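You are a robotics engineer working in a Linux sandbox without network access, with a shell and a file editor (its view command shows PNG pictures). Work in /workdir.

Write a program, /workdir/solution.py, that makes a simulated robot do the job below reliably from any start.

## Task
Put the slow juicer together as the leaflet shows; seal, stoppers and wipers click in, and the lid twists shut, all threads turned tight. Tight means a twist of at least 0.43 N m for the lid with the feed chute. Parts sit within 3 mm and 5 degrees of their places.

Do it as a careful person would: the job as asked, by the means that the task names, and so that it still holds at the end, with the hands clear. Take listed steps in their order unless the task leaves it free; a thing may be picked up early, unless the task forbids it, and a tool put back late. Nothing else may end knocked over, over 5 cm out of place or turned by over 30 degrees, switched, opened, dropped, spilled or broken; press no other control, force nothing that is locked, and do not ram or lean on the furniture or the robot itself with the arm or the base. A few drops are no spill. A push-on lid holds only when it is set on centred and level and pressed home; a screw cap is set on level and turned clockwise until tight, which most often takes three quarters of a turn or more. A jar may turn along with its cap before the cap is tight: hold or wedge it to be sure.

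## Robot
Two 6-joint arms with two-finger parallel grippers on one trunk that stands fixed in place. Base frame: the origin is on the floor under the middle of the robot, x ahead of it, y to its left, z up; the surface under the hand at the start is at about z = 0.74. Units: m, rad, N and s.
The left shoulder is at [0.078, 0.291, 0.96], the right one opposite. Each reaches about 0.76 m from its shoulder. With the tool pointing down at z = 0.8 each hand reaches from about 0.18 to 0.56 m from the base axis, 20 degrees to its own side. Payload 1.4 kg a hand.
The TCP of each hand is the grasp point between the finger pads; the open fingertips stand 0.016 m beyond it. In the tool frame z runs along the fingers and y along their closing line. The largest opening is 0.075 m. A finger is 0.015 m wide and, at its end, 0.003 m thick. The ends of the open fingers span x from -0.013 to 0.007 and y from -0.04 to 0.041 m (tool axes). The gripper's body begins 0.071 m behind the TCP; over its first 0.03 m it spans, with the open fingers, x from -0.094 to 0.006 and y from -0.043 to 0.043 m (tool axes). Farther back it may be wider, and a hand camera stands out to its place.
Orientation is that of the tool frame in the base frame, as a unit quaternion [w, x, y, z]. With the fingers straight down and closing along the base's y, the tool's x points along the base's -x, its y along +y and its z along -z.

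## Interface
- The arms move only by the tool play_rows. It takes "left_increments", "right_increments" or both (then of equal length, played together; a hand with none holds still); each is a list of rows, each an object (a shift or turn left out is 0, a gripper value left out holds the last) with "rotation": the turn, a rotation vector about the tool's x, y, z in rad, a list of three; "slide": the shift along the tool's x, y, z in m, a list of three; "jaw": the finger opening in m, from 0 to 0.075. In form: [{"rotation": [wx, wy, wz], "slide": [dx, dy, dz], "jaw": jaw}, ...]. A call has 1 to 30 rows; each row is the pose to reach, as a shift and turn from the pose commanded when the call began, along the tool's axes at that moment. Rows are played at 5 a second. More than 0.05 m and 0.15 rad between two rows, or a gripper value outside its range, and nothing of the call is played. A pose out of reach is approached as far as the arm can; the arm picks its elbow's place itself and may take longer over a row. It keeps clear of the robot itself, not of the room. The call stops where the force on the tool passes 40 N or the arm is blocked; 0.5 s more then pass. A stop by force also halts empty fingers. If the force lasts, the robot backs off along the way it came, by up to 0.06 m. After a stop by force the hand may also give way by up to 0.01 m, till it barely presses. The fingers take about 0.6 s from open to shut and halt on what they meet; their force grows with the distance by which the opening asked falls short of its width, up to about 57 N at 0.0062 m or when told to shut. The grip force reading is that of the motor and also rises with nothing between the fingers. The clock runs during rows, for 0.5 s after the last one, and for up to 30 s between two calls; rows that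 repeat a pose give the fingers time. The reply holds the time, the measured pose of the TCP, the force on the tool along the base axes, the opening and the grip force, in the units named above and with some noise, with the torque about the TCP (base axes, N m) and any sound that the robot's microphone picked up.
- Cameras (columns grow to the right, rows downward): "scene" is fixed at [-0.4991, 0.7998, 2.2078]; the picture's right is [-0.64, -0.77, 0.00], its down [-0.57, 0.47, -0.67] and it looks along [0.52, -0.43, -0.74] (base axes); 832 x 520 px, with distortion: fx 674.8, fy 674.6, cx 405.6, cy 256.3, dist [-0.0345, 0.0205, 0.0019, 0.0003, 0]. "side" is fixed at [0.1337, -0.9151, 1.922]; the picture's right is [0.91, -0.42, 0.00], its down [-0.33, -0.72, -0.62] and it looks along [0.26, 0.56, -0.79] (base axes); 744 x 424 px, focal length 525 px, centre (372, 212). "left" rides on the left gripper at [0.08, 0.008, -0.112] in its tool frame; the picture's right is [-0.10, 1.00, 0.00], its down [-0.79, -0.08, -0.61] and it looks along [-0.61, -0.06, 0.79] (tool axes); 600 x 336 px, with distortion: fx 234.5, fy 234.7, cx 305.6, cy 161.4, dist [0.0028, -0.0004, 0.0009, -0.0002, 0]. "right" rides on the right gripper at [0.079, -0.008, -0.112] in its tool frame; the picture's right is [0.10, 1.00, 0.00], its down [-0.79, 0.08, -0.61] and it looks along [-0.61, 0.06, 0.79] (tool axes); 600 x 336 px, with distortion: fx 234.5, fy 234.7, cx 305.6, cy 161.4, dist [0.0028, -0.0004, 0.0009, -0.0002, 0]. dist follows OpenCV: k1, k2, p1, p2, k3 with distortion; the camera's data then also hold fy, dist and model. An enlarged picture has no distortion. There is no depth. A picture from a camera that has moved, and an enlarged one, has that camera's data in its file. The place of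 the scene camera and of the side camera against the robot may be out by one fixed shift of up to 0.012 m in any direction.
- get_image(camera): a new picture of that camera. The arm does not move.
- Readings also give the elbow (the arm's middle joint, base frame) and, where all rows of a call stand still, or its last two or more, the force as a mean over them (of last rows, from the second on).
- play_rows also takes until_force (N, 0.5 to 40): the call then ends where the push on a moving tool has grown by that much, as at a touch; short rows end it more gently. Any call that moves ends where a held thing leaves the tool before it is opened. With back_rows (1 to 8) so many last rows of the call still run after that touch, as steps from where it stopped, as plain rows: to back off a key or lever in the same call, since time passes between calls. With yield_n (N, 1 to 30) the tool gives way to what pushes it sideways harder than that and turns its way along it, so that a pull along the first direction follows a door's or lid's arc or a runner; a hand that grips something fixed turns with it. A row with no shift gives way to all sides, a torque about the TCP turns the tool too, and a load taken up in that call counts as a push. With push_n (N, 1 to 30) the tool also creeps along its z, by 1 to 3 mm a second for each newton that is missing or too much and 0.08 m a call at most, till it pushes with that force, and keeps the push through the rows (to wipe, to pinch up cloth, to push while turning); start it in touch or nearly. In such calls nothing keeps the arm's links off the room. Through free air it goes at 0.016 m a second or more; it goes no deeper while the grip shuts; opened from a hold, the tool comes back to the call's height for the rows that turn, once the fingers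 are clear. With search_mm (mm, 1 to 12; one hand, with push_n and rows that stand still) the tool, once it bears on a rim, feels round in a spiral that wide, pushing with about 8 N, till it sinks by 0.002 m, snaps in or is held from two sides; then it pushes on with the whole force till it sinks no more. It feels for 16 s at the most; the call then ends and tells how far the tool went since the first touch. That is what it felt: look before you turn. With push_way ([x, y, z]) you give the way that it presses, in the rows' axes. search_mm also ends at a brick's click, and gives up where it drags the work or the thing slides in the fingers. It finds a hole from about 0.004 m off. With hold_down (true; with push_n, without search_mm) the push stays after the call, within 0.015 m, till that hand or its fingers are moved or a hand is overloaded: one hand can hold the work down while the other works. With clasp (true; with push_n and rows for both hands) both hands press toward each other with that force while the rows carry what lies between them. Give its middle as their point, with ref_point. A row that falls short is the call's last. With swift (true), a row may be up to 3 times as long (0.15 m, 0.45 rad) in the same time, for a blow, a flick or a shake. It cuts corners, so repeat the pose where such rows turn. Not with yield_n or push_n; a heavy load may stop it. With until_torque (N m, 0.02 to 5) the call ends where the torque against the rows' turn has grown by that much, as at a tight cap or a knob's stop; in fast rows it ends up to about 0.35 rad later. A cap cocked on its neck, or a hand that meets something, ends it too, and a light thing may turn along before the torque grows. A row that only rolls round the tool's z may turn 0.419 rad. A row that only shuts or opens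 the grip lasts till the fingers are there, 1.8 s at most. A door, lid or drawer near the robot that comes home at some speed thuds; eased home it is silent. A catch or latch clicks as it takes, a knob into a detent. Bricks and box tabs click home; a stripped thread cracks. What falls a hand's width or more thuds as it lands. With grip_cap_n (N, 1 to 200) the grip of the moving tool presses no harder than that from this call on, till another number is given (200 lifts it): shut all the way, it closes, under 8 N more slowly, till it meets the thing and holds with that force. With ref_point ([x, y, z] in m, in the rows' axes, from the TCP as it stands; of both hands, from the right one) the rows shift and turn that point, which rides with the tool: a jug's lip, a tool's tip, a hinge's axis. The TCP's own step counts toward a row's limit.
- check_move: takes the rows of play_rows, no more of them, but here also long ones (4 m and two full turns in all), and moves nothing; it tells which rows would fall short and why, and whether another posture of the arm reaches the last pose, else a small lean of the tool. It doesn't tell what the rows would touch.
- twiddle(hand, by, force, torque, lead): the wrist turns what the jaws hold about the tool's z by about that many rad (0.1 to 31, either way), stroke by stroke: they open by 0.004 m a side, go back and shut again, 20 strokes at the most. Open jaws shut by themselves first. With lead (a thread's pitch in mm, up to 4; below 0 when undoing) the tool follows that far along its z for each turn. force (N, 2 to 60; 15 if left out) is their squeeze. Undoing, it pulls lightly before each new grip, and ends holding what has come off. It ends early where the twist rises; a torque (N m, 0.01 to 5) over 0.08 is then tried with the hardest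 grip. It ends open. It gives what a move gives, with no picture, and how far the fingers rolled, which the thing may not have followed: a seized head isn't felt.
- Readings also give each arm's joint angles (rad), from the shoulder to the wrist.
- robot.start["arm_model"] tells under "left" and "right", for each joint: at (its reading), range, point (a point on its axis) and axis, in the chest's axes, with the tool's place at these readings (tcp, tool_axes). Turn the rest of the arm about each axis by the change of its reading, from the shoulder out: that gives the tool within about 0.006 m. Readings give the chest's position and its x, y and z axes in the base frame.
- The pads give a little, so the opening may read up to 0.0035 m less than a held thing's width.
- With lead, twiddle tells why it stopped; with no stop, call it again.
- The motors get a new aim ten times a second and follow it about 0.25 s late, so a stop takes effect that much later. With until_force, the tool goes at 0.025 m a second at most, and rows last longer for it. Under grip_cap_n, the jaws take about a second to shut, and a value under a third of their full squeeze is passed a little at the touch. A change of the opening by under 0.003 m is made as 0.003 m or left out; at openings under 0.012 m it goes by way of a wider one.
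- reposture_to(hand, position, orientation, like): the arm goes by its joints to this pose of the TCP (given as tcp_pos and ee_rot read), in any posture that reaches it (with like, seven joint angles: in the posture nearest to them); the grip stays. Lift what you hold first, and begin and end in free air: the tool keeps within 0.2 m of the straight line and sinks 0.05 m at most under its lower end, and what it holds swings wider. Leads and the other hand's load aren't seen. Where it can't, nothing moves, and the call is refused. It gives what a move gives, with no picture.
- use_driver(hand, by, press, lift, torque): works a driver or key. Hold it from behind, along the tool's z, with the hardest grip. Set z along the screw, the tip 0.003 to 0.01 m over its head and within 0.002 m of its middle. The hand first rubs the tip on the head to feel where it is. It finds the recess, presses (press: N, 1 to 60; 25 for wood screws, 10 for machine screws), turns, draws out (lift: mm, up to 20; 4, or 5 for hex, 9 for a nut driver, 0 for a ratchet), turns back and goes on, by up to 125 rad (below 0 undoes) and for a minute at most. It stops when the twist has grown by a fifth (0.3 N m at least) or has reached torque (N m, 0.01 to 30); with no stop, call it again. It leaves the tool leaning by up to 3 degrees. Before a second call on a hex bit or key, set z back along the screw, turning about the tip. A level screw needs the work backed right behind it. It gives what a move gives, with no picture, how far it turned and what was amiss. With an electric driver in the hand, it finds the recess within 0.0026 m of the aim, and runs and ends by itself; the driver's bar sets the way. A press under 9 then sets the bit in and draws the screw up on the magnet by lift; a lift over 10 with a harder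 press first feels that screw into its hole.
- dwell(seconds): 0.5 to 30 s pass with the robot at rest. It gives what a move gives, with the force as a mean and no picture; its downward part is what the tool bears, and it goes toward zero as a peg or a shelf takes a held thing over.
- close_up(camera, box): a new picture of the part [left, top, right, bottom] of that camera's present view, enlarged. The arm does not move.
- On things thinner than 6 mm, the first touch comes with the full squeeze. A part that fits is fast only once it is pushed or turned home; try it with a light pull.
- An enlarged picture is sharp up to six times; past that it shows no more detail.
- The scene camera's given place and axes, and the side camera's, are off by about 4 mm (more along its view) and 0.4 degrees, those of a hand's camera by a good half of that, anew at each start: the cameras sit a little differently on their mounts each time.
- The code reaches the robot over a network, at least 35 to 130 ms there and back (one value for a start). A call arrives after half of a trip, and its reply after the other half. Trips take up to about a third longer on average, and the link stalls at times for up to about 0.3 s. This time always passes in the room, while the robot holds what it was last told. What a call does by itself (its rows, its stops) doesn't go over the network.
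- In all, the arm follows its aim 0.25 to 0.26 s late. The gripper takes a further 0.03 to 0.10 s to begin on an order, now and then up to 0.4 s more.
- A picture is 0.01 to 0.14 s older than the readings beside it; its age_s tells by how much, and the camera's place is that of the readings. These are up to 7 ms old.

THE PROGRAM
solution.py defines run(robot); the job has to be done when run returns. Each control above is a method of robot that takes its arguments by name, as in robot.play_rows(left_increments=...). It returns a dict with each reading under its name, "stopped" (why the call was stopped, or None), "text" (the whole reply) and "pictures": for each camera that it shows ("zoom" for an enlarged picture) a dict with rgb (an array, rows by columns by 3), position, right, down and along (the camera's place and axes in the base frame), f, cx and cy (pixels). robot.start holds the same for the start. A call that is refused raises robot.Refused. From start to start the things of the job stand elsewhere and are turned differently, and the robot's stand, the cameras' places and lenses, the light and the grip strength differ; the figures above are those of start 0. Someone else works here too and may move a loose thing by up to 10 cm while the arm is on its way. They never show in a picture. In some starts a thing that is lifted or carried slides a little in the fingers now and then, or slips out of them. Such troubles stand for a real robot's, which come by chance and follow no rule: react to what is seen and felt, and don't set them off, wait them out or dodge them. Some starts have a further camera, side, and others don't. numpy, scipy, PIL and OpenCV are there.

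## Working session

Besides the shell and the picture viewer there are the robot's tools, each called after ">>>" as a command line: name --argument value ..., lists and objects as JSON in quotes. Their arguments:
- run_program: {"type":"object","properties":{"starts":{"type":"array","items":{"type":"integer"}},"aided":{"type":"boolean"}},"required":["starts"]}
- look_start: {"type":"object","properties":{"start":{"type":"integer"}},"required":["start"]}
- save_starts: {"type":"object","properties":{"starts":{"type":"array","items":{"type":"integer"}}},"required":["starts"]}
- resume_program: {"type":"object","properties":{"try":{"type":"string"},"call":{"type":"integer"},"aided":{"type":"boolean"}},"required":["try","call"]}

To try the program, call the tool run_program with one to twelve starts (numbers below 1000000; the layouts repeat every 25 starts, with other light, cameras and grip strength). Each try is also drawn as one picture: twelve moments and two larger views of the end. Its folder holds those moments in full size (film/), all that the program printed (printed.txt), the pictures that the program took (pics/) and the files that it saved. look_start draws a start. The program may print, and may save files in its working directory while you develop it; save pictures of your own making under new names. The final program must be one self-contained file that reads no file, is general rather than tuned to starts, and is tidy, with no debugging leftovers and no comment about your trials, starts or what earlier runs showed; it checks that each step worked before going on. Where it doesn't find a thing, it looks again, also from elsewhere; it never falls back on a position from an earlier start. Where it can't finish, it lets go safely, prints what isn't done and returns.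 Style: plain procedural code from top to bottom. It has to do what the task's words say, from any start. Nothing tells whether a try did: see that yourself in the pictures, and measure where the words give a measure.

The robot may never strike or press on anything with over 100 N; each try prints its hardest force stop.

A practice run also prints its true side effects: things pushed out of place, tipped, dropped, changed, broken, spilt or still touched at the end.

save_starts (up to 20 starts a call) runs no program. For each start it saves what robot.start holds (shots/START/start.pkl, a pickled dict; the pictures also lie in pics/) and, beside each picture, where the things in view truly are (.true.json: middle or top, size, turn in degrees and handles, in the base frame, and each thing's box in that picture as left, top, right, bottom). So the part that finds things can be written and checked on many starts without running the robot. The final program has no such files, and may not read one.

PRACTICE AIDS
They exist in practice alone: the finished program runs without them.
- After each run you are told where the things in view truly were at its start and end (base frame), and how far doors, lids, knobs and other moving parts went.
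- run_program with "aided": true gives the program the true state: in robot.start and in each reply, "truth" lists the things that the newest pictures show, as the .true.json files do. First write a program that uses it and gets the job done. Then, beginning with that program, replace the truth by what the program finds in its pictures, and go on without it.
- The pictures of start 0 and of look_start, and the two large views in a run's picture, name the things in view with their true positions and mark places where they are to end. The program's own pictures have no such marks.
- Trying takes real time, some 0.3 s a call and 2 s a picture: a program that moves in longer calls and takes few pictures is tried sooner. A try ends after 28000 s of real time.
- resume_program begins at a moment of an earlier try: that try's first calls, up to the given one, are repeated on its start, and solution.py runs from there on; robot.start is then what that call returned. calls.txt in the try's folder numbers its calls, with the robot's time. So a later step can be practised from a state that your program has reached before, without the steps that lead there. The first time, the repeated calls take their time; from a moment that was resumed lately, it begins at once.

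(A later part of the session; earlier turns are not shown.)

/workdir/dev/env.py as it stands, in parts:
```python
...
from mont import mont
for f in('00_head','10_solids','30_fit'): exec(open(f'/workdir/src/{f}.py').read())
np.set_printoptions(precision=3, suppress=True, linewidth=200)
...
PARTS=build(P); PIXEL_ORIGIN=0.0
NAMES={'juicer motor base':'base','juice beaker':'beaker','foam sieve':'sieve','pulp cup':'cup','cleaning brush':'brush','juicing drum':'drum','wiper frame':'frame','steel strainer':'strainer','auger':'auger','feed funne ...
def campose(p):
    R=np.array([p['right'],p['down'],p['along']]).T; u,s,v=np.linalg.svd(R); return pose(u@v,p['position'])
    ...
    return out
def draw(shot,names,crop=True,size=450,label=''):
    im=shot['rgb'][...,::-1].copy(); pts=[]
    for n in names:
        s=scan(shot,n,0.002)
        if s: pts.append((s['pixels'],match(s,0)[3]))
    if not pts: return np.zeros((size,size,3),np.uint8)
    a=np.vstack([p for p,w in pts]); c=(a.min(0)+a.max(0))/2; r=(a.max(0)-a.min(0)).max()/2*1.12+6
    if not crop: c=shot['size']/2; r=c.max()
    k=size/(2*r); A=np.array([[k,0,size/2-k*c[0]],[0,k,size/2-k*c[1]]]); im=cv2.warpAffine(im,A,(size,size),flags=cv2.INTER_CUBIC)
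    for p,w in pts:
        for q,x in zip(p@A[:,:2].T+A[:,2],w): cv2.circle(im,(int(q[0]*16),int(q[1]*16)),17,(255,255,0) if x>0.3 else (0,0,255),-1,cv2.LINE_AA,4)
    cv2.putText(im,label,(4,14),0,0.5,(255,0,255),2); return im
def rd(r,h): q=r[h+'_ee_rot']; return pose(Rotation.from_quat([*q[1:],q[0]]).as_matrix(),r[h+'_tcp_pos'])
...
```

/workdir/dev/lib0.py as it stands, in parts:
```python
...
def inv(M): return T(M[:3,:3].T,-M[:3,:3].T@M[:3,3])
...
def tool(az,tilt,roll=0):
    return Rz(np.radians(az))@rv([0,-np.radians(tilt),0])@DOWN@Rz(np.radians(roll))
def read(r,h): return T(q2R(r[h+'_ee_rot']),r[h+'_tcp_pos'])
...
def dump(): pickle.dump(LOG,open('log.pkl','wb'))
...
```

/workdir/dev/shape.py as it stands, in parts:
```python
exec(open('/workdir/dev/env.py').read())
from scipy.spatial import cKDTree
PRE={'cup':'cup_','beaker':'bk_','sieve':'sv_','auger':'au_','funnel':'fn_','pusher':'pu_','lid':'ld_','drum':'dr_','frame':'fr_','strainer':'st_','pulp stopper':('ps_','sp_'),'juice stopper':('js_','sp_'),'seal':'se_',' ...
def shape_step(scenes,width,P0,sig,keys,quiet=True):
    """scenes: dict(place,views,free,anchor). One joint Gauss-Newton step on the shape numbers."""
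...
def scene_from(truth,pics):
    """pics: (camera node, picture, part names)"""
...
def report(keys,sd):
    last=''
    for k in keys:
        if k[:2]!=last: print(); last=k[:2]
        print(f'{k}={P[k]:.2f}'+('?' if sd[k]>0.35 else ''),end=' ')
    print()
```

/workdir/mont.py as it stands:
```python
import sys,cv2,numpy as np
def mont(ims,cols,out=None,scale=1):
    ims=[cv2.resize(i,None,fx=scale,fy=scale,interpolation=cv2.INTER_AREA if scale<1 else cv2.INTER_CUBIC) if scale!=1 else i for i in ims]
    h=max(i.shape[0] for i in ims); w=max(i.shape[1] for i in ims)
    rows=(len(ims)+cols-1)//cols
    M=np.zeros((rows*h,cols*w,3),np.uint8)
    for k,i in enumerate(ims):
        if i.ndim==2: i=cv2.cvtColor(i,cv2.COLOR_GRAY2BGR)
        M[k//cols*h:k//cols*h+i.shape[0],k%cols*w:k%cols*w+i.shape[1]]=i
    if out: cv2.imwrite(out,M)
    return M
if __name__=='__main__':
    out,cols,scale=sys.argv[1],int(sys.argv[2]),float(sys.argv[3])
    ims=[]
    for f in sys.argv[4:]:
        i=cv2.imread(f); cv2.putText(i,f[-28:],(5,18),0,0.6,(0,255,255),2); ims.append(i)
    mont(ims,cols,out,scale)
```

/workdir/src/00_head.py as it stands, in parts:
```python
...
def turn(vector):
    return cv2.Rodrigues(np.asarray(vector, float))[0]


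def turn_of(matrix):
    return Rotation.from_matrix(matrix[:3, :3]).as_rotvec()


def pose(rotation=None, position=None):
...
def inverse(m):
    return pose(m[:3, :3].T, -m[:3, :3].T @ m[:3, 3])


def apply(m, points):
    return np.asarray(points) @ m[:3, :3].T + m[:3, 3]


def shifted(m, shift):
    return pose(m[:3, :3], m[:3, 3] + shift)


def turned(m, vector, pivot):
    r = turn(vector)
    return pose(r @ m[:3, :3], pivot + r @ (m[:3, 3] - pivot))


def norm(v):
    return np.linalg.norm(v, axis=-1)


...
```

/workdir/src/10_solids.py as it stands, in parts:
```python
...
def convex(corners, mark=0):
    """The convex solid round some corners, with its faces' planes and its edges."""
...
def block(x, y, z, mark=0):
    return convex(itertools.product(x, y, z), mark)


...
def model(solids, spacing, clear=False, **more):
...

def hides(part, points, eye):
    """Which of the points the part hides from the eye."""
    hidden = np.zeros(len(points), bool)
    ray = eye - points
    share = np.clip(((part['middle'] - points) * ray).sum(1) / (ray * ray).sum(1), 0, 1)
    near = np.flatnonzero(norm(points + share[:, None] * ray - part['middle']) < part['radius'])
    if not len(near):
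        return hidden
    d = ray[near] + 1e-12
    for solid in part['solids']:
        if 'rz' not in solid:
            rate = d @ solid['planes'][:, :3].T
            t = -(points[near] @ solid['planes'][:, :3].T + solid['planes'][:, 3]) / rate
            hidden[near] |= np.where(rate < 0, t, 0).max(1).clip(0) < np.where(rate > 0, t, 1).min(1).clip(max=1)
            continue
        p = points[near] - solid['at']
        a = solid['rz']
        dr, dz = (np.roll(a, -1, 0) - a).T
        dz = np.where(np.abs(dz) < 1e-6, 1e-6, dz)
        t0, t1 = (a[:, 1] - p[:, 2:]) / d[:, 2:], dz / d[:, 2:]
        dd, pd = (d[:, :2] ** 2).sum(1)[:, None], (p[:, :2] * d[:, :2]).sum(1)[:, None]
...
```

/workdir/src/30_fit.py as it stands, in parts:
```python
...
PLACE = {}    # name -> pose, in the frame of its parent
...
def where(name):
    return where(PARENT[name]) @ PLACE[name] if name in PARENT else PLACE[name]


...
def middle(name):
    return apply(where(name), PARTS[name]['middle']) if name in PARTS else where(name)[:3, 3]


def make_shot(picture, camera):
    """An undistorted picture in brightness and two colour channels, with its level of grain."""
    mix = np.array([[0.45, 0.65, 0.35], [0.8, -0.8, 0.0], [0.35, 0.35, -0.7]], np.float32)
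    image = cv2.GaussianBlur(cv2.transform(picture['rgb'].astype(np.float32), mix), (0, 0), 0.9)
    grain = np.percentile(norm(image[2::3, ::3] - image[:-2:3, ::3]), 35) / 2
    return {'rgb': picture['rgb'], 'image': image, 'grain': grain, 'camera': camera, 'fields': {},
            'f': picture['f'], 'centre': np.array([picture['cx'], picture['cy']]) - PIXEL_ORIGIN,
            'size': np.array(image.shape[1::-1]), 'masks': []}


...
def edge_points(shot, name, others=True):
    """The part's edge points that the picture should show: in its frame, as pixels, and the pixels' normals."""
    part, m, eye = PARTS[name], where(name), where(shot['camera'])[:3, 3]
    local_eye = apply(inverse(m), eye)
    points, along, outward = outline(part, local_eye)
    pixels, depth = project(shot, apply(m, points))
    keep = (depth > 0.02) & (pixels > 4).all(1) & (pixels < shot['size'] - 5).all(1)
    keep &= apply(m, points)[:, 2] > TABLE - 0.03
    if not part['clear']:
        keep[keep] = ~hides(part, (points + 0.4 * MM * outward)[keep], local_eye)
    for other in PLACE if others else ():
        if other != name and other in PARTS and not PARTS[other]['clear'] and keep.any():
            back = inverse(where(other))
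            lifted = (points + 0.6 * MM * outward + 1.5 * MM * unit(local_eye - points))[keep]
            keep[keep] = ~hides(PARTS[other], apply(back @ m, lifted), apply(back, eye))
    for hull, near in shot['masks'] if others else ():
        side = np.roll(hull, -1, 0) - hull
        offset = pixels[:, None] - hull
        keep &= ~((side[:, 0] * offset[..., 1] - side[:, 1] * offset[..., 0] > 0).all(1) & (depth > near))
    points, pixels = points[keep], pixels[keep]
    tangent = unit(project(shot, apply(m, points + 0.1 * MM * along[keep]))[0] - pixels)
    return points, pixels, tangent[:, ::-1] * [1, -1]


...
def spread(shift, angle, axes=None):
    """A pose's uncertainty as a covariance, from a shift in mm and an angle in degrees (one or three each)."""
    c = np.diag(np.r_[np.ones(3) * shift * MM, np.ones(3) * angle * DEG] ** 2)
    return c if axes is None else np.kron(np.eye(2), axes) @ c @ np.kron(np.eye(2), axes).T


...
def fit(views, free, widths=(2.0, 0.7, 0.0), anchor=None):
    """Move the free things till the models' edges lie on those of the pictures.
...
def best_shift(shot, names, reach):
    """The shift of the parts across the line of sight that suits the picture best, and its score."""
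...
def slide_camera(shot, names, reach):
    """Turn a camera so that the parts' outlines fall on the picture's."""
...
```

View /workdir/v/a.png

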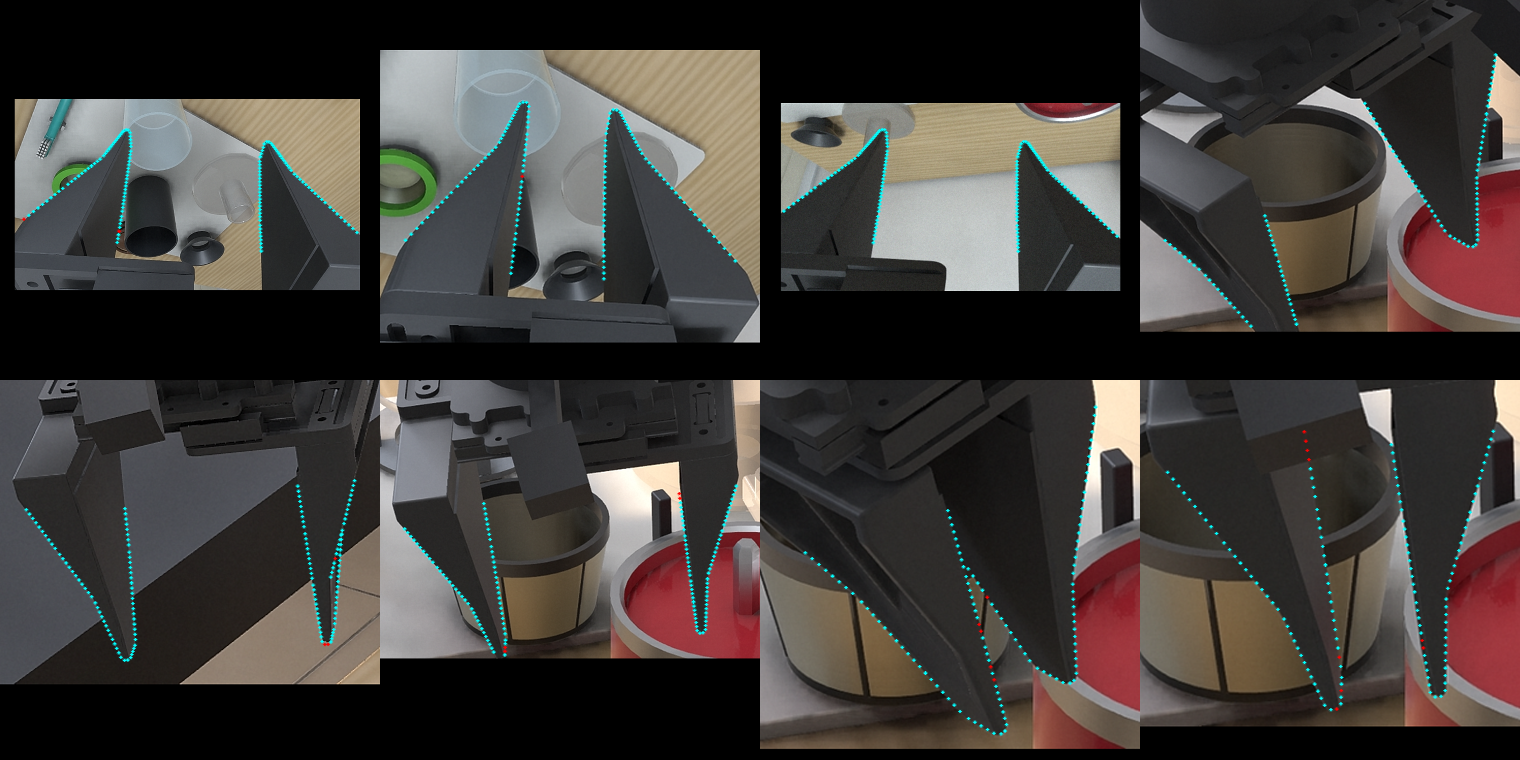

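```bash
cd /workdir
cat > src/25_robot.py <<'E'
# ---------------------------------------------------------------- the robot's arms and hands

HANDS = ('left', 'right')
SIDE = {'left': 1, 'right': -1}
UPPER_ARM = np.array([0, 0, 0.264])
FOREARM = np.array([-0.06, 0, 0.245])
WRIST = np.array([0, 0, 0.0739])
GRIPPER = np.array([0.044, 0, 0.1664])
LOWEST = np.array([-2.5, -1.536, 0.26, -1.536, -1.536, -2.06])
HIGHEST = np.array([2.5, 2.06, 3.054, 1.536, 1.536, 2.06])
WIDEST = 0.075


def finger(side):
    cuts = [(13.8, -5.8, -0.3, 2.7), (-12.9, -30.6, 0.8, 7.3), (-34, -46.4, 1.7, 15.9),
            (-53, -92, 2.5, 23.6), (-68, -92, 2.5, 23.6)]
    part = model([convex((x, side * y, z) for z, back, *faces in pair for x in (back, 6.3) for y in faces)
                  for pair in zip(cuts, cuts[1:])], 2)
    c = part['creases']
    part['creases'] = c[((abs(c[:, 5]) > 0.5) | (c[:, 2] > 0.005)) & (c[:, 2] > -0.052) & (c[:, 0] > -0.04)]
    return part


FINGERS = {1: finger(1), -1: finger(-1)}
PALM = model([block((-94, 6), (-43, 43), (-90, -66)), block((-92, -14), (-30, 30), (-200, -90))], 4)
LENS = model([convex([(x, y, z) for y in (-22, 22) for x, z in ((70, -119), (89, -104), (104, -124), (85, -139))]),
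              block((-14, 85), (-12, 12), (-138, -124))], 4)
LINK = model([block((-40, 40), (-42, 42), (-35, 290))], 15)


def shoulder(hand):
    return np.array([0.06, 0.3 * SIDE[hand], 0.96])


def links(hand, q):
    """The frames of the arm's six joints, each after its own turn, and of the tool."""
    frames = [pose(None, shoulder(hand))]
    for offset, axis, angle in zip((0 * X, 0.02 * X, UPPER_ARM, FOREARM, WRIST, 0 * X, GRIPPER),
                                   (Z, Y, Y, Y, X, Z, Z), (*q, 0)):
        frames.append(frames[-1] @ pose(turn(axis * angle), offset))
    return frames[1:]


def joints(hand, tools):
    """The joint angles for a tool pose (or a stack of them), and how far they stay within their limits."""
    r = tools[..., :3, :3]
    centre = tools[..., :3, 3] - r @ GRIPPER - shoulder(hand)
    q1 = np.arctan2(centre[..., 1], centre[..., 0])
    c, s = np.cos(q1)[..., None], np.sin(q1)[..., None]
    out, across = c * r[..., 0, :] + s * r[..., 1, :], c * r[..., 1, :] - s * r[..., 0, :]
    pitch = np.arctan2(out[..., 2], r[..., 2, 2]) % (2 * np.pi)
    u = norm(centre[..., :2]) - 0.02 - WRIST[2] * np.sin(pitch)
    v = centre[..., 2] - WRIST[2] * np.cos(pitch)
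    a, b = norm(UPPER_ARM), norm(FOREARM)
    cosine = (u * u + v * v - a * a - b * b) / (2 * a * b)
    bend = np.arccos(np.clip(cosine, -1, 1))
    q2 = np.arctan2(u, v) - np.arctan2(b * np.sin(bend), a + b * np.cos(bend))
    q3 = bend + np.arctan2(-FOREARM[0], FOREARM[2])
    q = np.stack([q1, q2, q3, pitch - q2 - q3, -np.arcsin(np.clip(across[..., 2], -1, 1)),
                  np.arctan2(across[..., 0], across[..., 1])], -1)
    return q, np.minimum(np.minimum(q - LOWEST, HIGHEST - q).min(-1), 4 * (0.99 - np.abs(cosine)))


def read_pose(reply, hand):
    w, *xyz = reply[hand + '_ee_rot']
    return pose(Rotation.from_quat([*xyz, w]).as_matrix(), reply[hand + '_tcp_pos'])


def hand_solids(tool, opening):
    return [(PALM, tool)] + [(FINGERS[side], tool @ pose(None, side * opening / 2 * Y)) for side in (1, -1)]


def arm_solids(hand, q):
    frames = links(hand, q)
    return [(LINK, frames[1]), (LINK, frames[2] @ pose(turn(-0.08 * Y), -0.035 * X)),
            (LINK, frames[3] @ np.diag([1, 1, 0.3, 1]))]
E
python3 - <<'E'
s=open('/workdir/src/10_solids.py').read()
s=s.replace('''def hides(part, points, eye):
    """Which of the points the part hides from the eye."""''','''def hides(part, points, eye, margin=0.0):
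    """Which of the points the part hides from the eye; flat faces count as standing out by margin."""''')
s=s.replace("part['middle']) < part['radius'])","part['middle']) < part['radius'] + margin)")
s=s.replace("t = -(points[near] @ solid['planes'][:, :3].T + solid['planes'][:, 3]) / rate","t = (margin - points[near] @ solid['planes'][:, :3].T - solid['planes'][:, 3]) / rate")
open('/workdir/src/10_solids.py','w').write(s)
s=open('/workdir/src/30_fit.py').read()
a=s.index("    for hull, near in shot['masks']"); b=s.index("    points, pixels = points[keep], pixels[keep]")
s=s[:a]+'''    for solid, from_camera, margin in shot['robot'] if others else ():
        if keep.any():
            to_solid = from_camera @ inverse(where(shot['camera'])) @ m
            keep[keep] = ~hides(solid, apply(to_solid, points[keep]), from_camera[:3, 3], margin)
'''+s[b:]
s=s.replace("'masks': []","'robot': []")
open('/workdir/src/30_fit.py','w').write(s)
s=open('/workdir/dev/env.py').read()
s=s.replace("'10_solids','30_fit'","'10_solids','25_robot','30_fit'")
s+='''def add_robot(sh,r,campose_,own=None):
    for h in HANDS:
        M=rd(r,h); mine=h==own
        sol=hand_solids(M,r[h+'_opening'])+([] if mine else [(LENS,M)]+arm_solids(h,joints(h,M)[0]))
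        sh['robot']+=[(p,np.linalg.inv(m)@campose_,0.001 if mine else 0.012) for p,m in sol]
'''
open('/workdir/dev/env.py','w').write(s)
E
cat > dev/align.py <<'E'
exec(open('/workdir/dev/shape.py').read())
FP={n:PARTS.pop(n) for n in('finger+','finger-')}
def mount_of(h,zs,r):
    PARTS.update(FP); keep=dict(PLACE); PLACE.clear(); F=list(FP)
    PLACE['cam']=inverse(rd(r,h))@campose(zs[2]); PLACE['cam'][2,3]+=1; a=dict(PLACE)
    PLACE['finger+']=pose(None,[0,0.0375,1]); PLACE['finger-']=pose(None,[0,-0.0375,1])
    sh=make_shot(zs[2],'cam'); d,sc=best_shift(sh,F,0.006); PLACE['cam']=shifted(PLACE['cam'],-d)
    fit([(sh,n) for n in F],{'cam':spread(2.2,0.15)},(2,1,0.4,0),a); m=shifted(PLACE['cam'],-Z)
    PLACE.clear(); PLACE.update(keep)
    for n in FP: PARTS.pop(n)
    return m
def align(s):
    d=pickle.load(open(f'/workdir/runs/009_start{s}/survey.pkl','rb'))
    sc=scene_from(d['truth'],[]); parts=list(PLACE); free=sc['free']; anchor=sc['anchor']; views=[]
    mounts={}
    for h in HANDS:
        ms=[mount_of(h,zs,r) for k,hh,zs,r in d['hand'] if hh==h]
        mounts[h]=pose(Rotation.from_matrix([m[:3,:3] for m in ms]).mean().as_matrix(),np.median([m[:3,3] for m in ms],0))
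    for tag,c,p,r in d['fixed']:
        sh=make_shot(p,c); add_robot(sh,r,campose(p))
        if c not in PLACE:
            anchor[c]=PLACE[c]=campose(p); free[c]=spread(10,0.6); slide_camera(sh,parts,0.04); fit([(sh,n) for n in parts],{c:free[c]},(4,2,1),anchor)
        if tag=='out': views+=[(sh,n) for n in parts]; rout=r
    for t,c,p in d['zoom']:
        n=NAMES[t['name']]
        if n in parts: sh=make_shot(p,c); add_robot(sh,rout,campose(p)); views.append((sh,n))
    recs=[]
    for k,h,zs,r in d['hand']:
        c=f'{h}{k}'; anchor[c]=PLACE[c]=rd(r,h)@mounts[h]; free[c]=spread(8,4); shs=[make_shot(z,c) for z in zs]
        for sh in shs: add_robot(sh,r,PLACE[c],h)
        vs=[(sh,n) for sh in shs for n in parts if len(edge_points(sh,n)[0])>12]
        best=None; C0=PLACE[c]
        for roll in(-2.5,0,2.5):
          for sh in shs:
            names=[n for x,n in vs if x is sh]
            if not names: continue
            PLACE[c]=turned(C0,C0[:3,2]*roll*DEG,C0[:3,3]); names.sort(key=lambda n:-len(edge_points(sh,n)[0])); slide_camera(sh,names,0.045)
            su,cov=fit(vs,{c:free[c]},(4,2,1),anchor); q=(su[:,0]*su[:,1]).sum()/su[:,1].sum()
            if best is None or q>best[0]: best=(q,PLACE[c])
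        if best is None: continue
        PLACE[c]=best[1]; views+=vs; recs.append((k,h,c,r,best[0]))
    su,cov=fit(views,free,(1,0.5,0),anchor); out=[]
    for k,h,c,r,q in recs:
        out.append(dict(s=s,k=k,h=h,read=rd(r,h),cmd=r['cmd'][h],true=PLACE[c]@inverse(mounts[h]),cam=PLACE[c],mount=mounts[h],cov=cov[c],q=q,r=r))
        M=out[-1]['true']; R=rd(r,h); print(s,h,k,round(q,2),((M[:3,3]-R[:3,3])*1000).round(1),(turn_of(M@inverse(R))/DEG).round(2),'sd',np.sqrt(np.trace(cov[c][:3,:3])*1e6).round(1))
    # cropped views for shape work
    V=[]
    for (sh,n),x in zip(views,su):
        px=edge_points(sh,n)[1]
        if len(px)<25 or sh['f']/norm(middle(n)-where(sh['camera'])[:3,3])<1200: continue
        a=np.maximum(px.min(0)-25,0).astype(int); b=(px.max(0)+25).astype(int)
        V.append((dict(rgb=sh['rgb'][a[1]:b[1],a[0]:b[0]].copy(),f=sh['f'],cx=sh['centre'][0]-a[0],cy=sh['centre'][1]-a[1]),sh['camera'],[(1 if p is FINGERS[1] else -1 if p is FINGERS[-1] else 'PALM' if p is PALM else 'LENS' if p is LENS else 'LINK',m,g) for p,m,g in sh['robot']],n,sh['grain']))
    pickle.dump(dict(hands=out,place=dict(PLACE),free=free,anchor=anchor,views=V),open(f'/workdir/dev/al{s}.pkl','wb'))
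for s in sys.argv[1:]: align(int(s))
E
export OMP_NUM_THREADS=1; time (python3 dev/align.py 1 2 5 > /tmp/o1 2>&1 & python3 dev/align.py 7 11 14 > /tmp/o2 2>&1; wait); cat /tmp/o1 /tmp/o2 | sort -k1,1n -k2,2 -s
```

```text
1 left 0 0.41 [0.6 0.3 0.8] [ 0.2   0.37 -0.59] sd 0.5
1 left 1 0.32 [-1.1 -1.3 -1. ] [ 0.24  0.95 -0.64] sd 0.7
1 left 2 0.35 [ 0.1  2.9 -1.1] [ 1.73  0.01 -0.16] sd 0.6
1 left 3 0.29 [ 2.8 -0.4 -0.4] [1.46 1.09 0.09] sd 0.6
1 left 4 0.38 [-0.1 -1.7 -2. ] [-0.58  0.94 -0.25] sd 0.5
1 left 5 0.36 [-1.6 -1.7 -2.2] [-0.64  0.83 -0.14] sd 0.6
1 right 0 0.63 [1.4 2.5 0.5] [1.3  2.54 4.11] sd 0.6
1 right 1 0.34 [-14.4  -0.7  -4. ] [ 1.12 -0.8  -1.56] sd 1.2
1 right 2 0.48 [ 1.3 -8.5 -3.6] [-2.49  1.65  3.63] sd 0.6
1 right 3 0.57 [-2.1 -4.4 -4.1] [-2.77  3.61  3.93] sd 0.5
1 right 4 0.54 [ 3.4  9.3 -5. ] [0.98 2.18 3.61] sd 0.5
1 right 5 0.56 [ 1.4  8.5 -7.4] [1.01 2.6  3.57] sd 0.6
2 left 0 0.58 [ 0.7  2.7 -2. ] [-0.07 -3.    0.13] sd 0.5
2 left 1 0.5 [-1.2  1.9  2.1] [ 0.19 -2.51 -0.2 ] sd 0.7
2 left 2 0.52 [-2.3 -5.5  0.9] [-1.5  -2.24 -0.02] sd 0.5
2 left 3 0.4 [-2.9 -5.1  3.1] [-1.18 -2.12 -0.4 ] sd 0.5
2 left 4 0.46 [-3.2  7.8  2. ] [ 1.   -2.66  0.08] sd 0.5
2 left 5 0.48 [-3.3  6.9  4.3] [ 1.2  -2.5  -0.27] sd 0.7
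2 right 0 0.54 [-0.3 -3.1 -1.6] [ 0.77 -2.65  1.83] sd 0.6
2 right 1 0.58 [-0.9 -2.8  0.9] [ 0.   -1.95  2.22] sd 0.6
2 right 2 0.47 [-1.7  4.1  0.6] [ 0.72 -2.06  1.76] sd 0.5
2 right 3 0.42 [-7.  -0.4  4.7] [ 0.8  -2.18  2.42] sd 0.7
2 right 4 0.49 [-1.8 -5.8  1. ] [-0.74 -2.45  1.76] sd 0.5
2 right 5 0.47 [-3.6 -5.5  2.5] [-1.16 -2.1   1.94] sd 0.6
5 left 0 0.58 [ 0.9 -2.2  2. ] [-0.08  1.88  0.98] sd 1.0
5 left 1 0.43 [-0.1 -2.9 -1.5] [-0.75  2.51  0.58] sd 0.5
5 left 2 0.44 [ 0.2  5.9 -1.9] [1.94 1.89 0.85] sd 0.6
5 left 3 0.47 [-0.9  3.4 -3.4] [1.18 2.11 0.61] sd 0.5
5 left 4 0.48 [-0.5 -5.3 -3. ] [-1.88  2.01  1.  ] sd 0.5
5 left 5 0.45 [ 0.6 -6.6 -3.8] [-2.11  1.88  0.7 ] sd 0.6
5 right 0 0.72 [0.6 1.  3.3] [ 1.53  0.95 -0.31] sd 1.3
5 right 1 0.53 [-1.1  1.6 -0.7] [1.45 1.2  0.5 ] sd 0.5
5 right 2 0.5 [-1.  -3.5  0.4] [ 0.02  1.67 -0.08] sd 0.5
5 right 3 0.57 [-2.5 -1.6 -1.4] [0.46 1.87 0.53] sd 0.5
5 right 4 0.62 [ 0.6  3.3 -0.1] [1.66 0.66 0.21] sd 0.6
5 right 5 0.52 [ 0.7  4.8 -0.6] [1.68 0.49 0.51] sd 0.6
7 left 0 0.6 [ 1.8 -1.4  0.4] [-0.21  1.03  1.42] sd 0.6
7 left 1 0.46 [-0.3 -2.9 -2. ] [-0.9   1.54  1.25] sd 0.6
7 left 2 0.48 [-0.6  4.9 -1.7] [1.03 1.27 1.61] sd 0.6
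7 left 3 0.46 [-1.3  2.  -2. ] [0.23 1.11 1.12] sd 0.4
7 left 4 0.42 [-1.  -4.6 -3. ] [-1.96  1.61  1.58] sd 0.5
7 left 5 0.45 [ 0.5 -5.  -4.2] [-2.28  1.03  1.35] sd 0.5
7 right 0 0.7 [ 0.7 -2.5 -3.2] [ 0.18 -3.41  2.38] sd 0.8
7 right 1 0.52 [-1.6 -1.6  2.9] [-0.95 -3.08  2.66] sd 0.4
7 right 2 0.49 [-2.2  6.7  1.1] [ 1.07 -2.94  2.44] sd 0.5
7 right 3 0.49 [-4.   5.5  3.5] [ 0.32 -2.39  2.55] sd 0.4
7 right 4 0.61 [-1.5 -6.2  2.4] [-2.05 -3.3   2.31] sd 0.5
7 right 5 0.55 [-3.7 -6.9  3.5] [-2.45 -2.85  2.46] sd 0.6
11 left 0 0.65 [ 0.2  1.1 -0.6] [-0.63 -1.31 -0.96] sd 0.6
11 left 1 0.39 [-0.3  0.5  1.8] [-0.08 -0.49 -1.27] sd 0.5
11 left 2 0.46 [-1.9 -0.3 -0.5] [-0.47 -0.58 -0.87] sd 0.5
11 left 3 0.44 [-2.5 -1.5  0.6] [-0.32 -0.02 -1.25] sd 0.4
11 left 4 0.51 [-1.2  2.2  1. ] [ 0.36 -1.24 -0.79] sd 0.5
11 left 5 0.5 [-1.6  1.7  1.9] [ 0.29 -1.05 -1.11] sd 0.6
11 right 0 0.57 [ 1.3 -0.2  0.5] [ 1.    1.14 -0.72] sd 0.6
11 right 1 0.53 [-0.3  2.1 -1.8] [ 1.15  1.48 -0.38] sd 0.4
11 right 2 0.47 [-1.7 -5.2 -2.7] [-1.25  1.28 -0.61] sd 0.5
11 right 3 0.52 [-2.1 -2.2 -2.5] [-0.52  1.5  -0.24] sd 0.4
11 right 4 0.52 [ 0.6  3.2 -2.6] [ 1.97  1.21 -0.66] sd 0.4
11 right 5 0.51 [ 0.8  3.9 -3.7] [ 2.21  0.87 -0.34] sd 0.5
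14 left 0 0.64 [-2.1  1.2 -3.4] [ 2.45 -1.41  1.89] sd 1.7
14 left 1 0.44 [ 0.3  0.  -0.1] [0.82 0.06 2.12] sd 0.6
14 left 2 0.45 [0.  1.3 0.7] [ 1.15 -0.98  2.45] sd 0.6
14 left 3 0.44 [ 0.4 -0.8  1.1] [ 0.56 -1.17  1.99] sd 0.5
14 left 4 0.46 [-3.3  0.9  1.2] [0.91 1.25 2.21] sd 0.6
14 left 5 0.43 [-2.4  0.   1.3] [0.35 0.72 2.42] sd 0.7
14 right 0 0.65 [ 0.6 -2.7  2.8] [-1.67  0.66  1.16] sd 0.9
14 right 1 0.56 [-0.5 -0.4 -0.5] [-1.44  0.97  0.77] sd 0.5
14 right 2 0.44 [ 0.5 -3.1 -0.2] [-2.26 -1.07  0.56] sd 0.6
14 right 3 0.5 [-1.4  0.2  1.7] [-2.18 -0.24  0.7 ] sd 0.5
14 right 4 0.61 [-1.8  0.4 -2. ] [-1.14  1.43  0.58] sd 0.5
14 right 5 0.53 [-2.9 -1.6 -0.8] [-0.75  1.44  0.3 ] sd 0.7
real	1m10.621s
user	2m11.065s
sys	0m0.752s
```

```bash
cd /workdir; cat > dev/armfit.py <<'E'
exec(open('/workdir/dev/env.py').read())
R=[x for s in(1,2,5,7,11,14) for x in pickle.load(open(f'dev/al{s}.pkl','rb'))['hands'] if not(x['s']==1 and x['h']=='right' and x['k']==1)]
AX=(2,1,1,1,0,2)
def jac(h,q):
    F=links(h,q); p=F[-1][:3,3]
    return np.array([np.r_[np.cross(f[:3,a],p-f[:3,3]),f[:3,a]] for f,a in zip(F,AX)]).T,F
def grav(h,q):
    J,F=jac(h,q); tau=np.zeros(6)
    for i,(m,c) in {1:(1.5,[0,0,0.13]),2:(1.0,[-0.05,0,0.12]),3:(0.45,[0,0,0.05]),5:(1.0,[0,0,0.07])}.items():
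        p=apply(F[i],np.array(c))
        for j in range(i+1): tau[j]+=np.cross(p-F[j][:3,3],-Z*m*9.81)@F[j][:3,AX[j]]
    return tau
for x in R:
    x['q']=joints(x['h'],x['read'])[0]; x['J'],F=jac(x['h'],x['q']); x['tau']=grav(x['h'],x['q'])
    x['e']=np.r_[x['true'][:3,3]-x['read'][:3,3],turn_of(x['true']@inverse(x['read']))]
    x['dq']=np.linalg.solve(x['J'],x['e'])
if __name__=='__main__':
  for x in R:
    if x['s'] in(2,7,14): print(x['s'],x['h'][0],x['k'],(x['dq']/DEG).round(2),(x['q']/DEG).round(0),x['tau'].round(1),((joints(x['h'],x['cmd'])[0]-x['q'])/DEG).round(1))
E
python3 dev/armfit.py | sort -k1,1n -k2,2 -s
```

```text
2 l 0 [ 0.93 -2.3   2.04 -2.67  0.6   0.9 ] [ 13.   5. 101.  82.  -1.  13.] [ 0.   5.3  4.6 -0.2  0.   0. ] [-0.4 -0.4  0.2 -0.2 -0.6 -0.4]
2 l 1 [ 0.45 -2.98  4.24 -3.72  0.56  0.54] [14. 30. 67. 69.  1.  4.] [ 0.   9.4  5.2  0.4 -0.  -0. ] [-0.2  0.5 -0.5 -0.2  0.2 -0.7]
2 l 2 [-1.08 -2.28  2.23 -2.66 -0.1  -1.05] [-32.   4.  90.  76.   1.   3.] [ 0.   5.6  5.   0.3 -0.   0. ] [-0.2 -0.9  0.9 -0.1 -0.3 -0.4]
2 l 3 [-0.73 -2.55  3.07 -2.81  0.17 -0.42] [-22.  19.  78.  66. -18. -44.] [0.  7.9 5.3 0.5 0.2 0. ] [ 0.4  0.6 -0.7 -0.  -0.3 -0.1]
2 l 4 [ 1.51 -2.25  3.05 -3.06  0.94  1.4 ] [36. 25. 75. 71. 20. 69.] [ 0.   8.6  5.1  0.2 -0.2  0. ] [ 0.2  0.9 -1.2  1.   0.6  0.3]
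2 l 5 [ 2.31 -1.74  0.91 -1.33  1.52  2.24] [ 39. -12. 102.  69.  14.  32.] [ 0.   3.5  5.2  0.6 -0.2  0. ] [ 0.6 -0.5  0.8 -0.2 -0.2 -0. ]
2 r 0 [-0.96 -2.17  1.92 -2.24 -0.93 -2.94] [-13.   5. 102.  82.   1. -13.] [ 0.   5.3  4.6 -0.2 -0.   0. ] [ 0.5  0.  -0.1 -0.   0.3  0.6]
2 r 1 [-0.57 -2.22  3.32 -2.96 -1.12 -2.6 ] [-13.  30.  67.  68.  -1.  -4.] [ 0.   9.3  5.2  0.4  0.  -0. ] [-0.3  0.8 -0.9  0.2 -0.2  0.4]
2 r 2 [ 1.2  -1.81  1.78 -2.09  0.38 -0.64] [32.  4. 91. 75. -1. -3.] [0.  5.6 5.  0.3 0.  0. ] [ 0.1 -0.4  0.1  0.6  0.4  0.2]
2 r 3 [ 0.27 -4.23  5.01 -3.77 -0.56 -2.18] [22. 18. 79. 65. 18. 44.] [ 0.   7.9  5.3  0.5 -0.2  0. ] [-0.4  1.  -1.4  0.2  0.2  0.3]
2 r 4 [-1.22 -1.61  2.31 -2.08 -1.23 -3.02] [-36.  26.  75.  72. -20. -69.] [0.  8.6 5.1 0.2 0.2 0. ] [-0.3  0.4 -0.8  0.9 -0.4 -0.6]
2 r 5 [-2.13 -1.54  1.   -0.91 -1.86 -3.76] [-39. -13. 103.  69. -14. -32.] [0.  3.4 5.2 0.6 0.2 0. ] [-0.1 -0.  -0.1  0.1  0.2  0.4]
7 l 0 [-0.02  1.32 -1.23  0.99  0.19 -1.43] [ 12.   5. 101.  82.  -1.  12.] [ 0.   5.4  4.6 -0.2  0.   0. ] [-0.1 -0.8  0.7 -0.1 -0.3  0. ]
7 l 1 [-0.16  1.67 -2.24  2.25  0.16 -1.5 ] [13. 31. 66. 69.  1.  4.] [ 0.   9.4  5.2  0.4 -0.  -0. ] [ 0.4 -0.   0.8 -0.7  0.3 -0.3]
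7 l 2 [ 0.68  0.77 -0.43  1.27 -0.35 -0.88] [-32.   4.  91.  75.   1.   2.] [ 0.   5.7  5.   0.3 -0.  -0. ] [ 0.  -0.9  0.1  0.8 -0.2  0.4]
7 l 3 [ 0.24  0.79 -0.84  1.45 -0.06 -0.95] [-22.  19.  77.  66. -18. -44.] [ 0.   8.   5.3  0.5  0.2 -0. ] [ 0.4  0.2 -0.1 -0.4 -0.4 -0.1]
7 l 4 [-0.21  1.33 -1.34  1.77  0.4  -1.99] [36. 25. 75. 72. 20. 69.] [ 0.   8.5  5.   0.2 -0.2  0. ] [ 0.2  1.  -0.9  0.3  0.4  0.4]
7 l 5 [-0.35  1.   -0.1   0.83  0.44 -2.05] [ 39. -13. 102.  70.  14.  32.] [ 0.   3.4  5.2  0.6 -0.2 -0. ] [ 0.  -0.3  0.5 -0.6 -0.6 -0.5]
7 r 0 [-0.4  -2.76  2.67 -3.26 -0.5  -2.89] [-13.   5. 102.  82.   1. -13.] [ 0.   5.3  4.6 -0.2 -0.   0. ] [ 0.3 -0.3 -0.  -0.2  0.5  0.4]
7 r 1 [-0.15 -3.95  5.6  -4.83 -0.47 -2.79] [-13.  31.  67.  69.  -1.  -4.] [0.  9.4 5.2 0.4 0.  0. ] [-0.2  0.5 -0.4 -0.3 -0.3  0.6]
7 r 2 [ 1.77 -2.46  2.38 -2.97  0.51 -0.77] [32.  4. 90. 75. -1. -3.] [0.  5.6 5.  0.3 0.  0. ] [ 0.3 -0.8  0.8  0.2  0.4  0.6]
7 r 3 [ 1.14 -3.08  3.83 -3.58  0.16 -1.6 ] [22. 19. 78. 66. 18. 44.] [ 0.   8.   5.3  0.5 -0.2 -0. ] [-0.1  0.3 -0.3 -0.2  0.2  0.5]
7 r 4 [-1.03 -2.89  3.9  -3.67 -0.75 -3.48] [-36.  25.  75.  72. -20. -70.] [ 0.   8.6  5.   0.2  0.2 -0. ] [ 0.3  0.9 -0.9  0.5 -0.3  0.1]
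7 r 5 [-2.1  -2.49  1.75 -1.94 -1.56 -4.42] [-40. -13. 102.  69. -14. -32.] [ 0.   3.4  5.2  0.6  0.2 -0. ] [ 0.2 -0.4  0.3 -0.   0.3  0.7]
14 l 0 [-0.4  -1.94  2.45 -2.37 -1.76 -2.54] [ 13.   5. 101.  82.  -1.  13.] [ 0.   5.3  4.6 -0.2  0.   0. ] [-0.5 -0.3  1.  -0.5 -0.3 -0.7]
14 l 1 [-0.33 -0.07  0.16 -0.23 -1.39 -2.18] [13. 31. 66. 69.  1.  4.] [ 0.   9.5  5.2  0.4 -0.   0. ] [ 0.3 -0.2  0.8 -0.3  0.3 -0.4]
14 l 2 [-0.53 -0.35  0.22 -0.14 -2.   -2.67] [-31.   4.  91.  75.   1.   4.] [ 0.   5.6  5.1  0.3 -0.  -0. ] [-0.7 -0.4 -0.1  0.8 -0.4 -0.7]
14 l 3 [-0.62 -0.3   0.31 -0.17 -1.7  -2.31] [-22.  19.  77.  66. -18. -44.] [ 0.   7.9  5.3  0.5  0.2 -0. ] [ 0.3  0.4 -0.1 -0.5 -0.1 -0.2]
14 l 4 [-0.3  -0.44  0.27 -0.19 -1.8  -2.44] [36. 26. 73. 73. 20. 69.] [ 0.   8.7  5.   0.2 -0.2  0. ] [-0.  -0.   0.6 -0.3  0.3  0. ]
14 l 5 [-0.41 -0.31 -0.12  0.19 -1.68 -2.46] [ 39. -12. 102.  69.  14.  32.] [ 0.   3.5  5.2  0.6 -0.2  0. ] [ 0.8 -0.6  0.2  0.2 -0.1  0.2]
14 r 0 [ 0.76  0.42 -0.92  0.78  1.82 -0.15] [-12.   5. 102.  82.   1. -12.] [ 0.   5.3  4.6 -0.2 -0.  -0. ] [ 0.1 -0.4 -0.  -0.1  0.5  0.1]
14 r 1 [ 0.6   0.58 -0.82  0.85  1.54 -0.55] [-13.  31.  67.  69.  -1.  -4.] [0.  9.4 5.2 0.4 0.  0. ] [-0.2  0.3 -0.1 -0.2 -0.3  0.2]
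14 r 2 [ 0.9  -0.    0.04  0.24  2.5  -0.1 ] [32.  4. 91. 75. -1. -3.] [ 0.   5.6  5.   0.3  0.  -0. ] [ 0.3 -0.3 -0.   0.4  0.6  0.3]
14 r 3 [ 1.03  0.26 -0.67  0.9   2.12 -0.32] [22. 18. 79. 66. 17. 44.] [ 0.   7.8  5.3  0.5 -0.2  0. ] [ 0.1  1.2 -1.5 -0.   0.8  0.5]
14 r 4 [ 0.64  0.15  0.05  0.36  1.75 -0.2 ] [-36.  25.  75.  72. -20. -69.] [0.  8.5 5.1 0.2 0.2 0. ] [-0.   1.3 -1.6  0.9 -0.3 -0.3]
14 r 5 [ 0.29  0.38 -0.36  0.76  1.39 -0.55] [-39. -12. 103.  69. -14. -32.] [0.  3.5 5.2 0.6 0.2 0. ] [-0.3 -0.5 -0.4  0.5  0.1  0. ]
```

```bash
cd /workdir; cat > /tmp/a.py <<'E'
__name__='x'
exec(open('/workdir/dev/armfit.py').read())
G=sorted({(x['s'],x['h']) for x in R})
def solve(flex,per,sig,show=False):
    n=len(G)*per+4; A=[];b=[]
    for x in R:
        g=G.index((x['s'],x['h'])); M=np.zeros((6,n)); M[:,g*per:g*per+6]=x['J']; M[:3,g*per+6:g*per+9]=np.eye(3)
        if per>9: M[:,g*per+9:g*per+per]=(x['J']*x['tau'])[:,1:1+per-9]
        if flex: M[:,-4:]=(x['J']*x['tau'])[:,1:5]
        d=x['true'][:3,3]-x['cam'][:3,3]; K=np.eye(6); K[:3,3:]=-np.array([np.cross(e,d) for e in np.eye(3)]).T*-1
        C=K@x['cov']@K.T+spread(0.5,0.1); L=np.linalg.cholesky(np.linalg.inv(C)).T; x['M']=M; A.append(L@M); b.append(L@x['e'])
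    pr=np.r_[np.tile(np.r_[np.ones(6)*2*DEG,np.ones(3)*0.015,np.ones(per-9)*sig],len(G)),np.ones(4)*0.03]
    A=np.vstack(A+[np.diag(1/pr)]); b=np.r_[np.concatenate(b),np.zeros(n)]; z=np.linalg.lstsq(A,b,rcond=None)[0]
    res=np.array([x['e']-x['M']@z for x in R])*[1e3,1e3,1e3,57.3,57.3,57.3]
    print(flex,per,'rms',res.std(0).round(2),'median abs',np.median(abs(res),0).round(2),'flex deg/Nm',(z[-4:]/DEG).round(3))
    if show:
        for i,g in enumerate(G):
            st=pickle.load(open(f'shots/{g[0]}/start.pkl','rb')); q=joints(g[1],rd(st,g[1]))[0]; v=z[i*per:i*per+per]; J=jac(g[1],q)[0]
            print(g,(v[:6]/DEG).round(2),(v[6:9]*1e3).round(1),'err at start',((J@(v[:6]+np.r_[0,z[-4:],0]*grav(g[1],q)))[:3]*1e3+v[6:9]*1e3).round(1))
        print([(x['s'],x['h'],x['k'],r.round(1)) for x,r in zip(R,res) if abs(r[:3]).max()>2 or abs(r[3:]).max()>0.6])
solve(0,9,0); solve(1,9,0,True); solve(1,12,0.002)
print([ (x['s'],x['h'],(x['mount'][:3,3]*1000).round(1)) for x in R if x['k']==0][:4])
E
python3 /tmp/a.py
```

```text
0 9 rms [0.89 0.61 0.86 0.32 0.3  0.17] median abs [0.62 0.42 0.55 0.25 0.17 0.13] flex deg/Nm [-0. -0. -0. -0.]
1 9 rms [0.86 0.72 0.87 0.28 0.24 0.18] median abs [0.42 0.51 0.56 0.21 0.16 0.13] flex deg/Nm [ 0.011  0.055  0.656 -0.551]
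(1, 'left') [-0.12  0.12  0.1   0.25 -0.57  0.28] [ 3.1 -0.9  2.3] err at start [ 1.7  1.3 -0. ]
(1, 'right') [ 0.36 -0.31  0.24  2.75  0.1  -3.57] [13.1  1.1 -2.2] err at start [ 1.6 -9.5 -1.6]
(2, 'left') [ 0.15  0.18 -0.7  -2.66  0.52  0.19] [-12.8   0.4   1. ] err at start [-0.9  5.6 -0.4]
(2, 'right') [ 0.02 -0.32 -0.25 -2.11 -0.72 -1.87] [-9.7 -1.8  0.1] err at start [-1.8 -7.  -0.5]
(5, 'left') [-0.09  0.06 -0.01  1.9  -0.21 -0.88] [8.7 0.5 0.6] err at start [ 1.8 -5.5  0.3]
(5, 'right') [-0.2   0.   -0.2   1.1  -1.12 -0.22] [ 4.1 -1.5  1. ] err at start [0.9 2.7 0.8]
(7, 'left') [-0.2  -0.19 -0.23  1.51  0.05 -1.72] [ 6.3  2.2 -2. ] err at start [-0.2  2.7 -0.6]
(7, 'right') [ 0.11 -0.29 -0.38 -3.01 -0.35 -2.42] [-13.1   0.9  -0.1] err at start [-1.  -5.5 -0.8]
(11, 'left') [ 0.06 -0.14  0.14 -1.27  0.57  1.06] [-4.1  0.7  2.2] err at start [-2.1 -2.1  0.6]
(11, 'right') [ 0.2  -0.01 -0.21  1.42 -0.39  0.81] [ 5.8 -3.2 -1. ] err at start [ 2.3  2.7 -0.7]
(14, 'left') [-0.52 -0.1  -0.66 -0.15 -1.77 -2.53] [-1.4  0.2 -1.2] err at start [-1.3  1.9  1.2]
(14, 'right') [ 0.82  0.26 -0.01 -0.28  1.92 -0.18] [-0.4 -0.4  3.4] err at start [-0.6 -2.6  1.7]
[(1, 'left', 2, array([-1.1,  1.2, -0.9,  0.7, -0.5,  0.1])), (1, 'right', 2, array([-0.1, -1. , -0.5, -0.3, -0.7, -0.2])), (1, 'left', 3, array([ 2.7, -2.1,  0.8,  0.3,  0.2,  0.3])), (2, 'right', 2, array([ 1.7,  1.1, -0.5, -0.8, -0.4, -0.2])), (2, 'right', 3, array([-2.7, -1.8,  2.2,  0.2, -0.9,  0.5])), (11, 'right', 2, array([-0.1, -0.5, -1.2, -0.8, -0.5, -0.1])), (14, 'left', 0, array([-2.9, -0.8, -3.7,  0.2, -1.1,  0.1]))]
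1 12 rms [0.85 0.72 0.86 0.28 0.23 0.18] median abs [0.45 0.5  0.5  0.2  0.14 0.13] flex deg/Nm [ 0.011  0.056  0.659 -0.552]
[(1, 'left', array([  78.9,    9.2, -109.6])), (1, 'right', array([  78.9,   -6.6, -110. ])), (2, 'left', array([  80.1,    7.1, -111.4])), (2, 'right', array([  78.1,   -6.1, -111.5]))]
```

```bash
cd /workdir
cat > dev/shape2.py <<'E'
exec(open('/workdir/dev/shape.py').read())
for n in('finger+','finger-'): PARTS.pop(n)
_b=build
def build(P,only=None): return {n:m for n,m in _b(P,only).items() if not n.startswith('finger')}
SOL={1:FINGERS[1],-1:FINGERS[-1],'PALM':PALM,'LENS':LENS,'LINK':LINK}
def load(names=None,starts=(1,2,5,7,11,14)):
    scenes=[]
    for s in starts:
        d=pickle.load(open(f'/workdir/dev/al{s}.pkl','rb')); views=[]
        for p,c,rob,n,g in d['views']:
            if names and n not in names: continue
            sh=make_shot(p,c); sh['grain']=g; sh['robot']=[(SOL[k],m,x) for k,m,x in rob]; views.append((sh,n))
        used={n for sh,n in views}|{sh['camera'] for sh,n in views}
        free={n:(c if n in PARTS else spread(0.4,0.05)) for n,c in d['free'].items() if n in used}
        anchor={n:(d['anchor'][n] if n in PARTS else d['place'][n]) for n in d['place']}
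        if views: scenes.append(dict(s=s,place=d['place'],views=views,free=free,anchor=anchor))
    return scenes
def best_views(scenes,n,count,key=None):
    L=[]
    for sc in scenes:
        PLACE.clear(); PLACE.update(sc['place'])
        for sh,m in sc['views']:
            if m==n:
                k=sh['f']/norm(middle(n)-where(sh['camera'])[:3,3]); L.append((k*len(edge_points(sh,n)[0])/(1+0.3*sh['grain']),len(L),sc,sh))
    return [(sc,sh) for _,_,sc,sh in sorted(L,reverse=True)[:count]]
def show(scenes,n,count,size=380,raw=False):
    ims=[]
    for sc,sh in best_views(scenes,n,count):
        PLACE.clear(); PLACE.update(sc['place']); im=draw(sh,[n],size=size,label=f"{sc['s']} {sh['camera']}",raw=raw)
        ims.append(im)
    return ims
def refine(scenes,names,widths=(0.7,0.5,0.5,0.3,0.3,0,0,0),fixed=(),sig={}):
    keys=[k for k in P if any(k.startswith(PRE[n]) for n in names) and k not in fixed]; P0=dict(P)
    for w in widths: su,sd=shape_step(scenes,w,P0,sig,keys); print(round(su,3),end=' ')
    report(keys,sd)
E
python3 - <<'E'
s=open('/workdir/dev/env.py').read()
s=s.replace("size=450,label=''):","size=450,label='',raw=False):").replace("    for p,w in pts:\n        for q","    for p,w in [] if raw else pts:\n        for q")
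s=s.replace("    cv2.putText(im,label","    if sh_flip(shot): im=im[::-1,::-1].copy()\n    cv2.putText(im,label")
s+="def sh_flip(shot): return where(shot['camera'])[2,1]>0\n"
open('/workdir/dev/env.py','w').write(s)
E
cat > /tmp/a.py <<'E'
exec(open('/workdir/dev/shape2.py').read())
sc=load(['lid','auger','frame'])
mont(show(sc,'lid',8,raw=True)+show(sc,'auger',4,raw=True)+show(sc,'frame',8,raw=True),4,'v/a.png')
E
python3 /tmp/a.py
```

```text
(no output)
```

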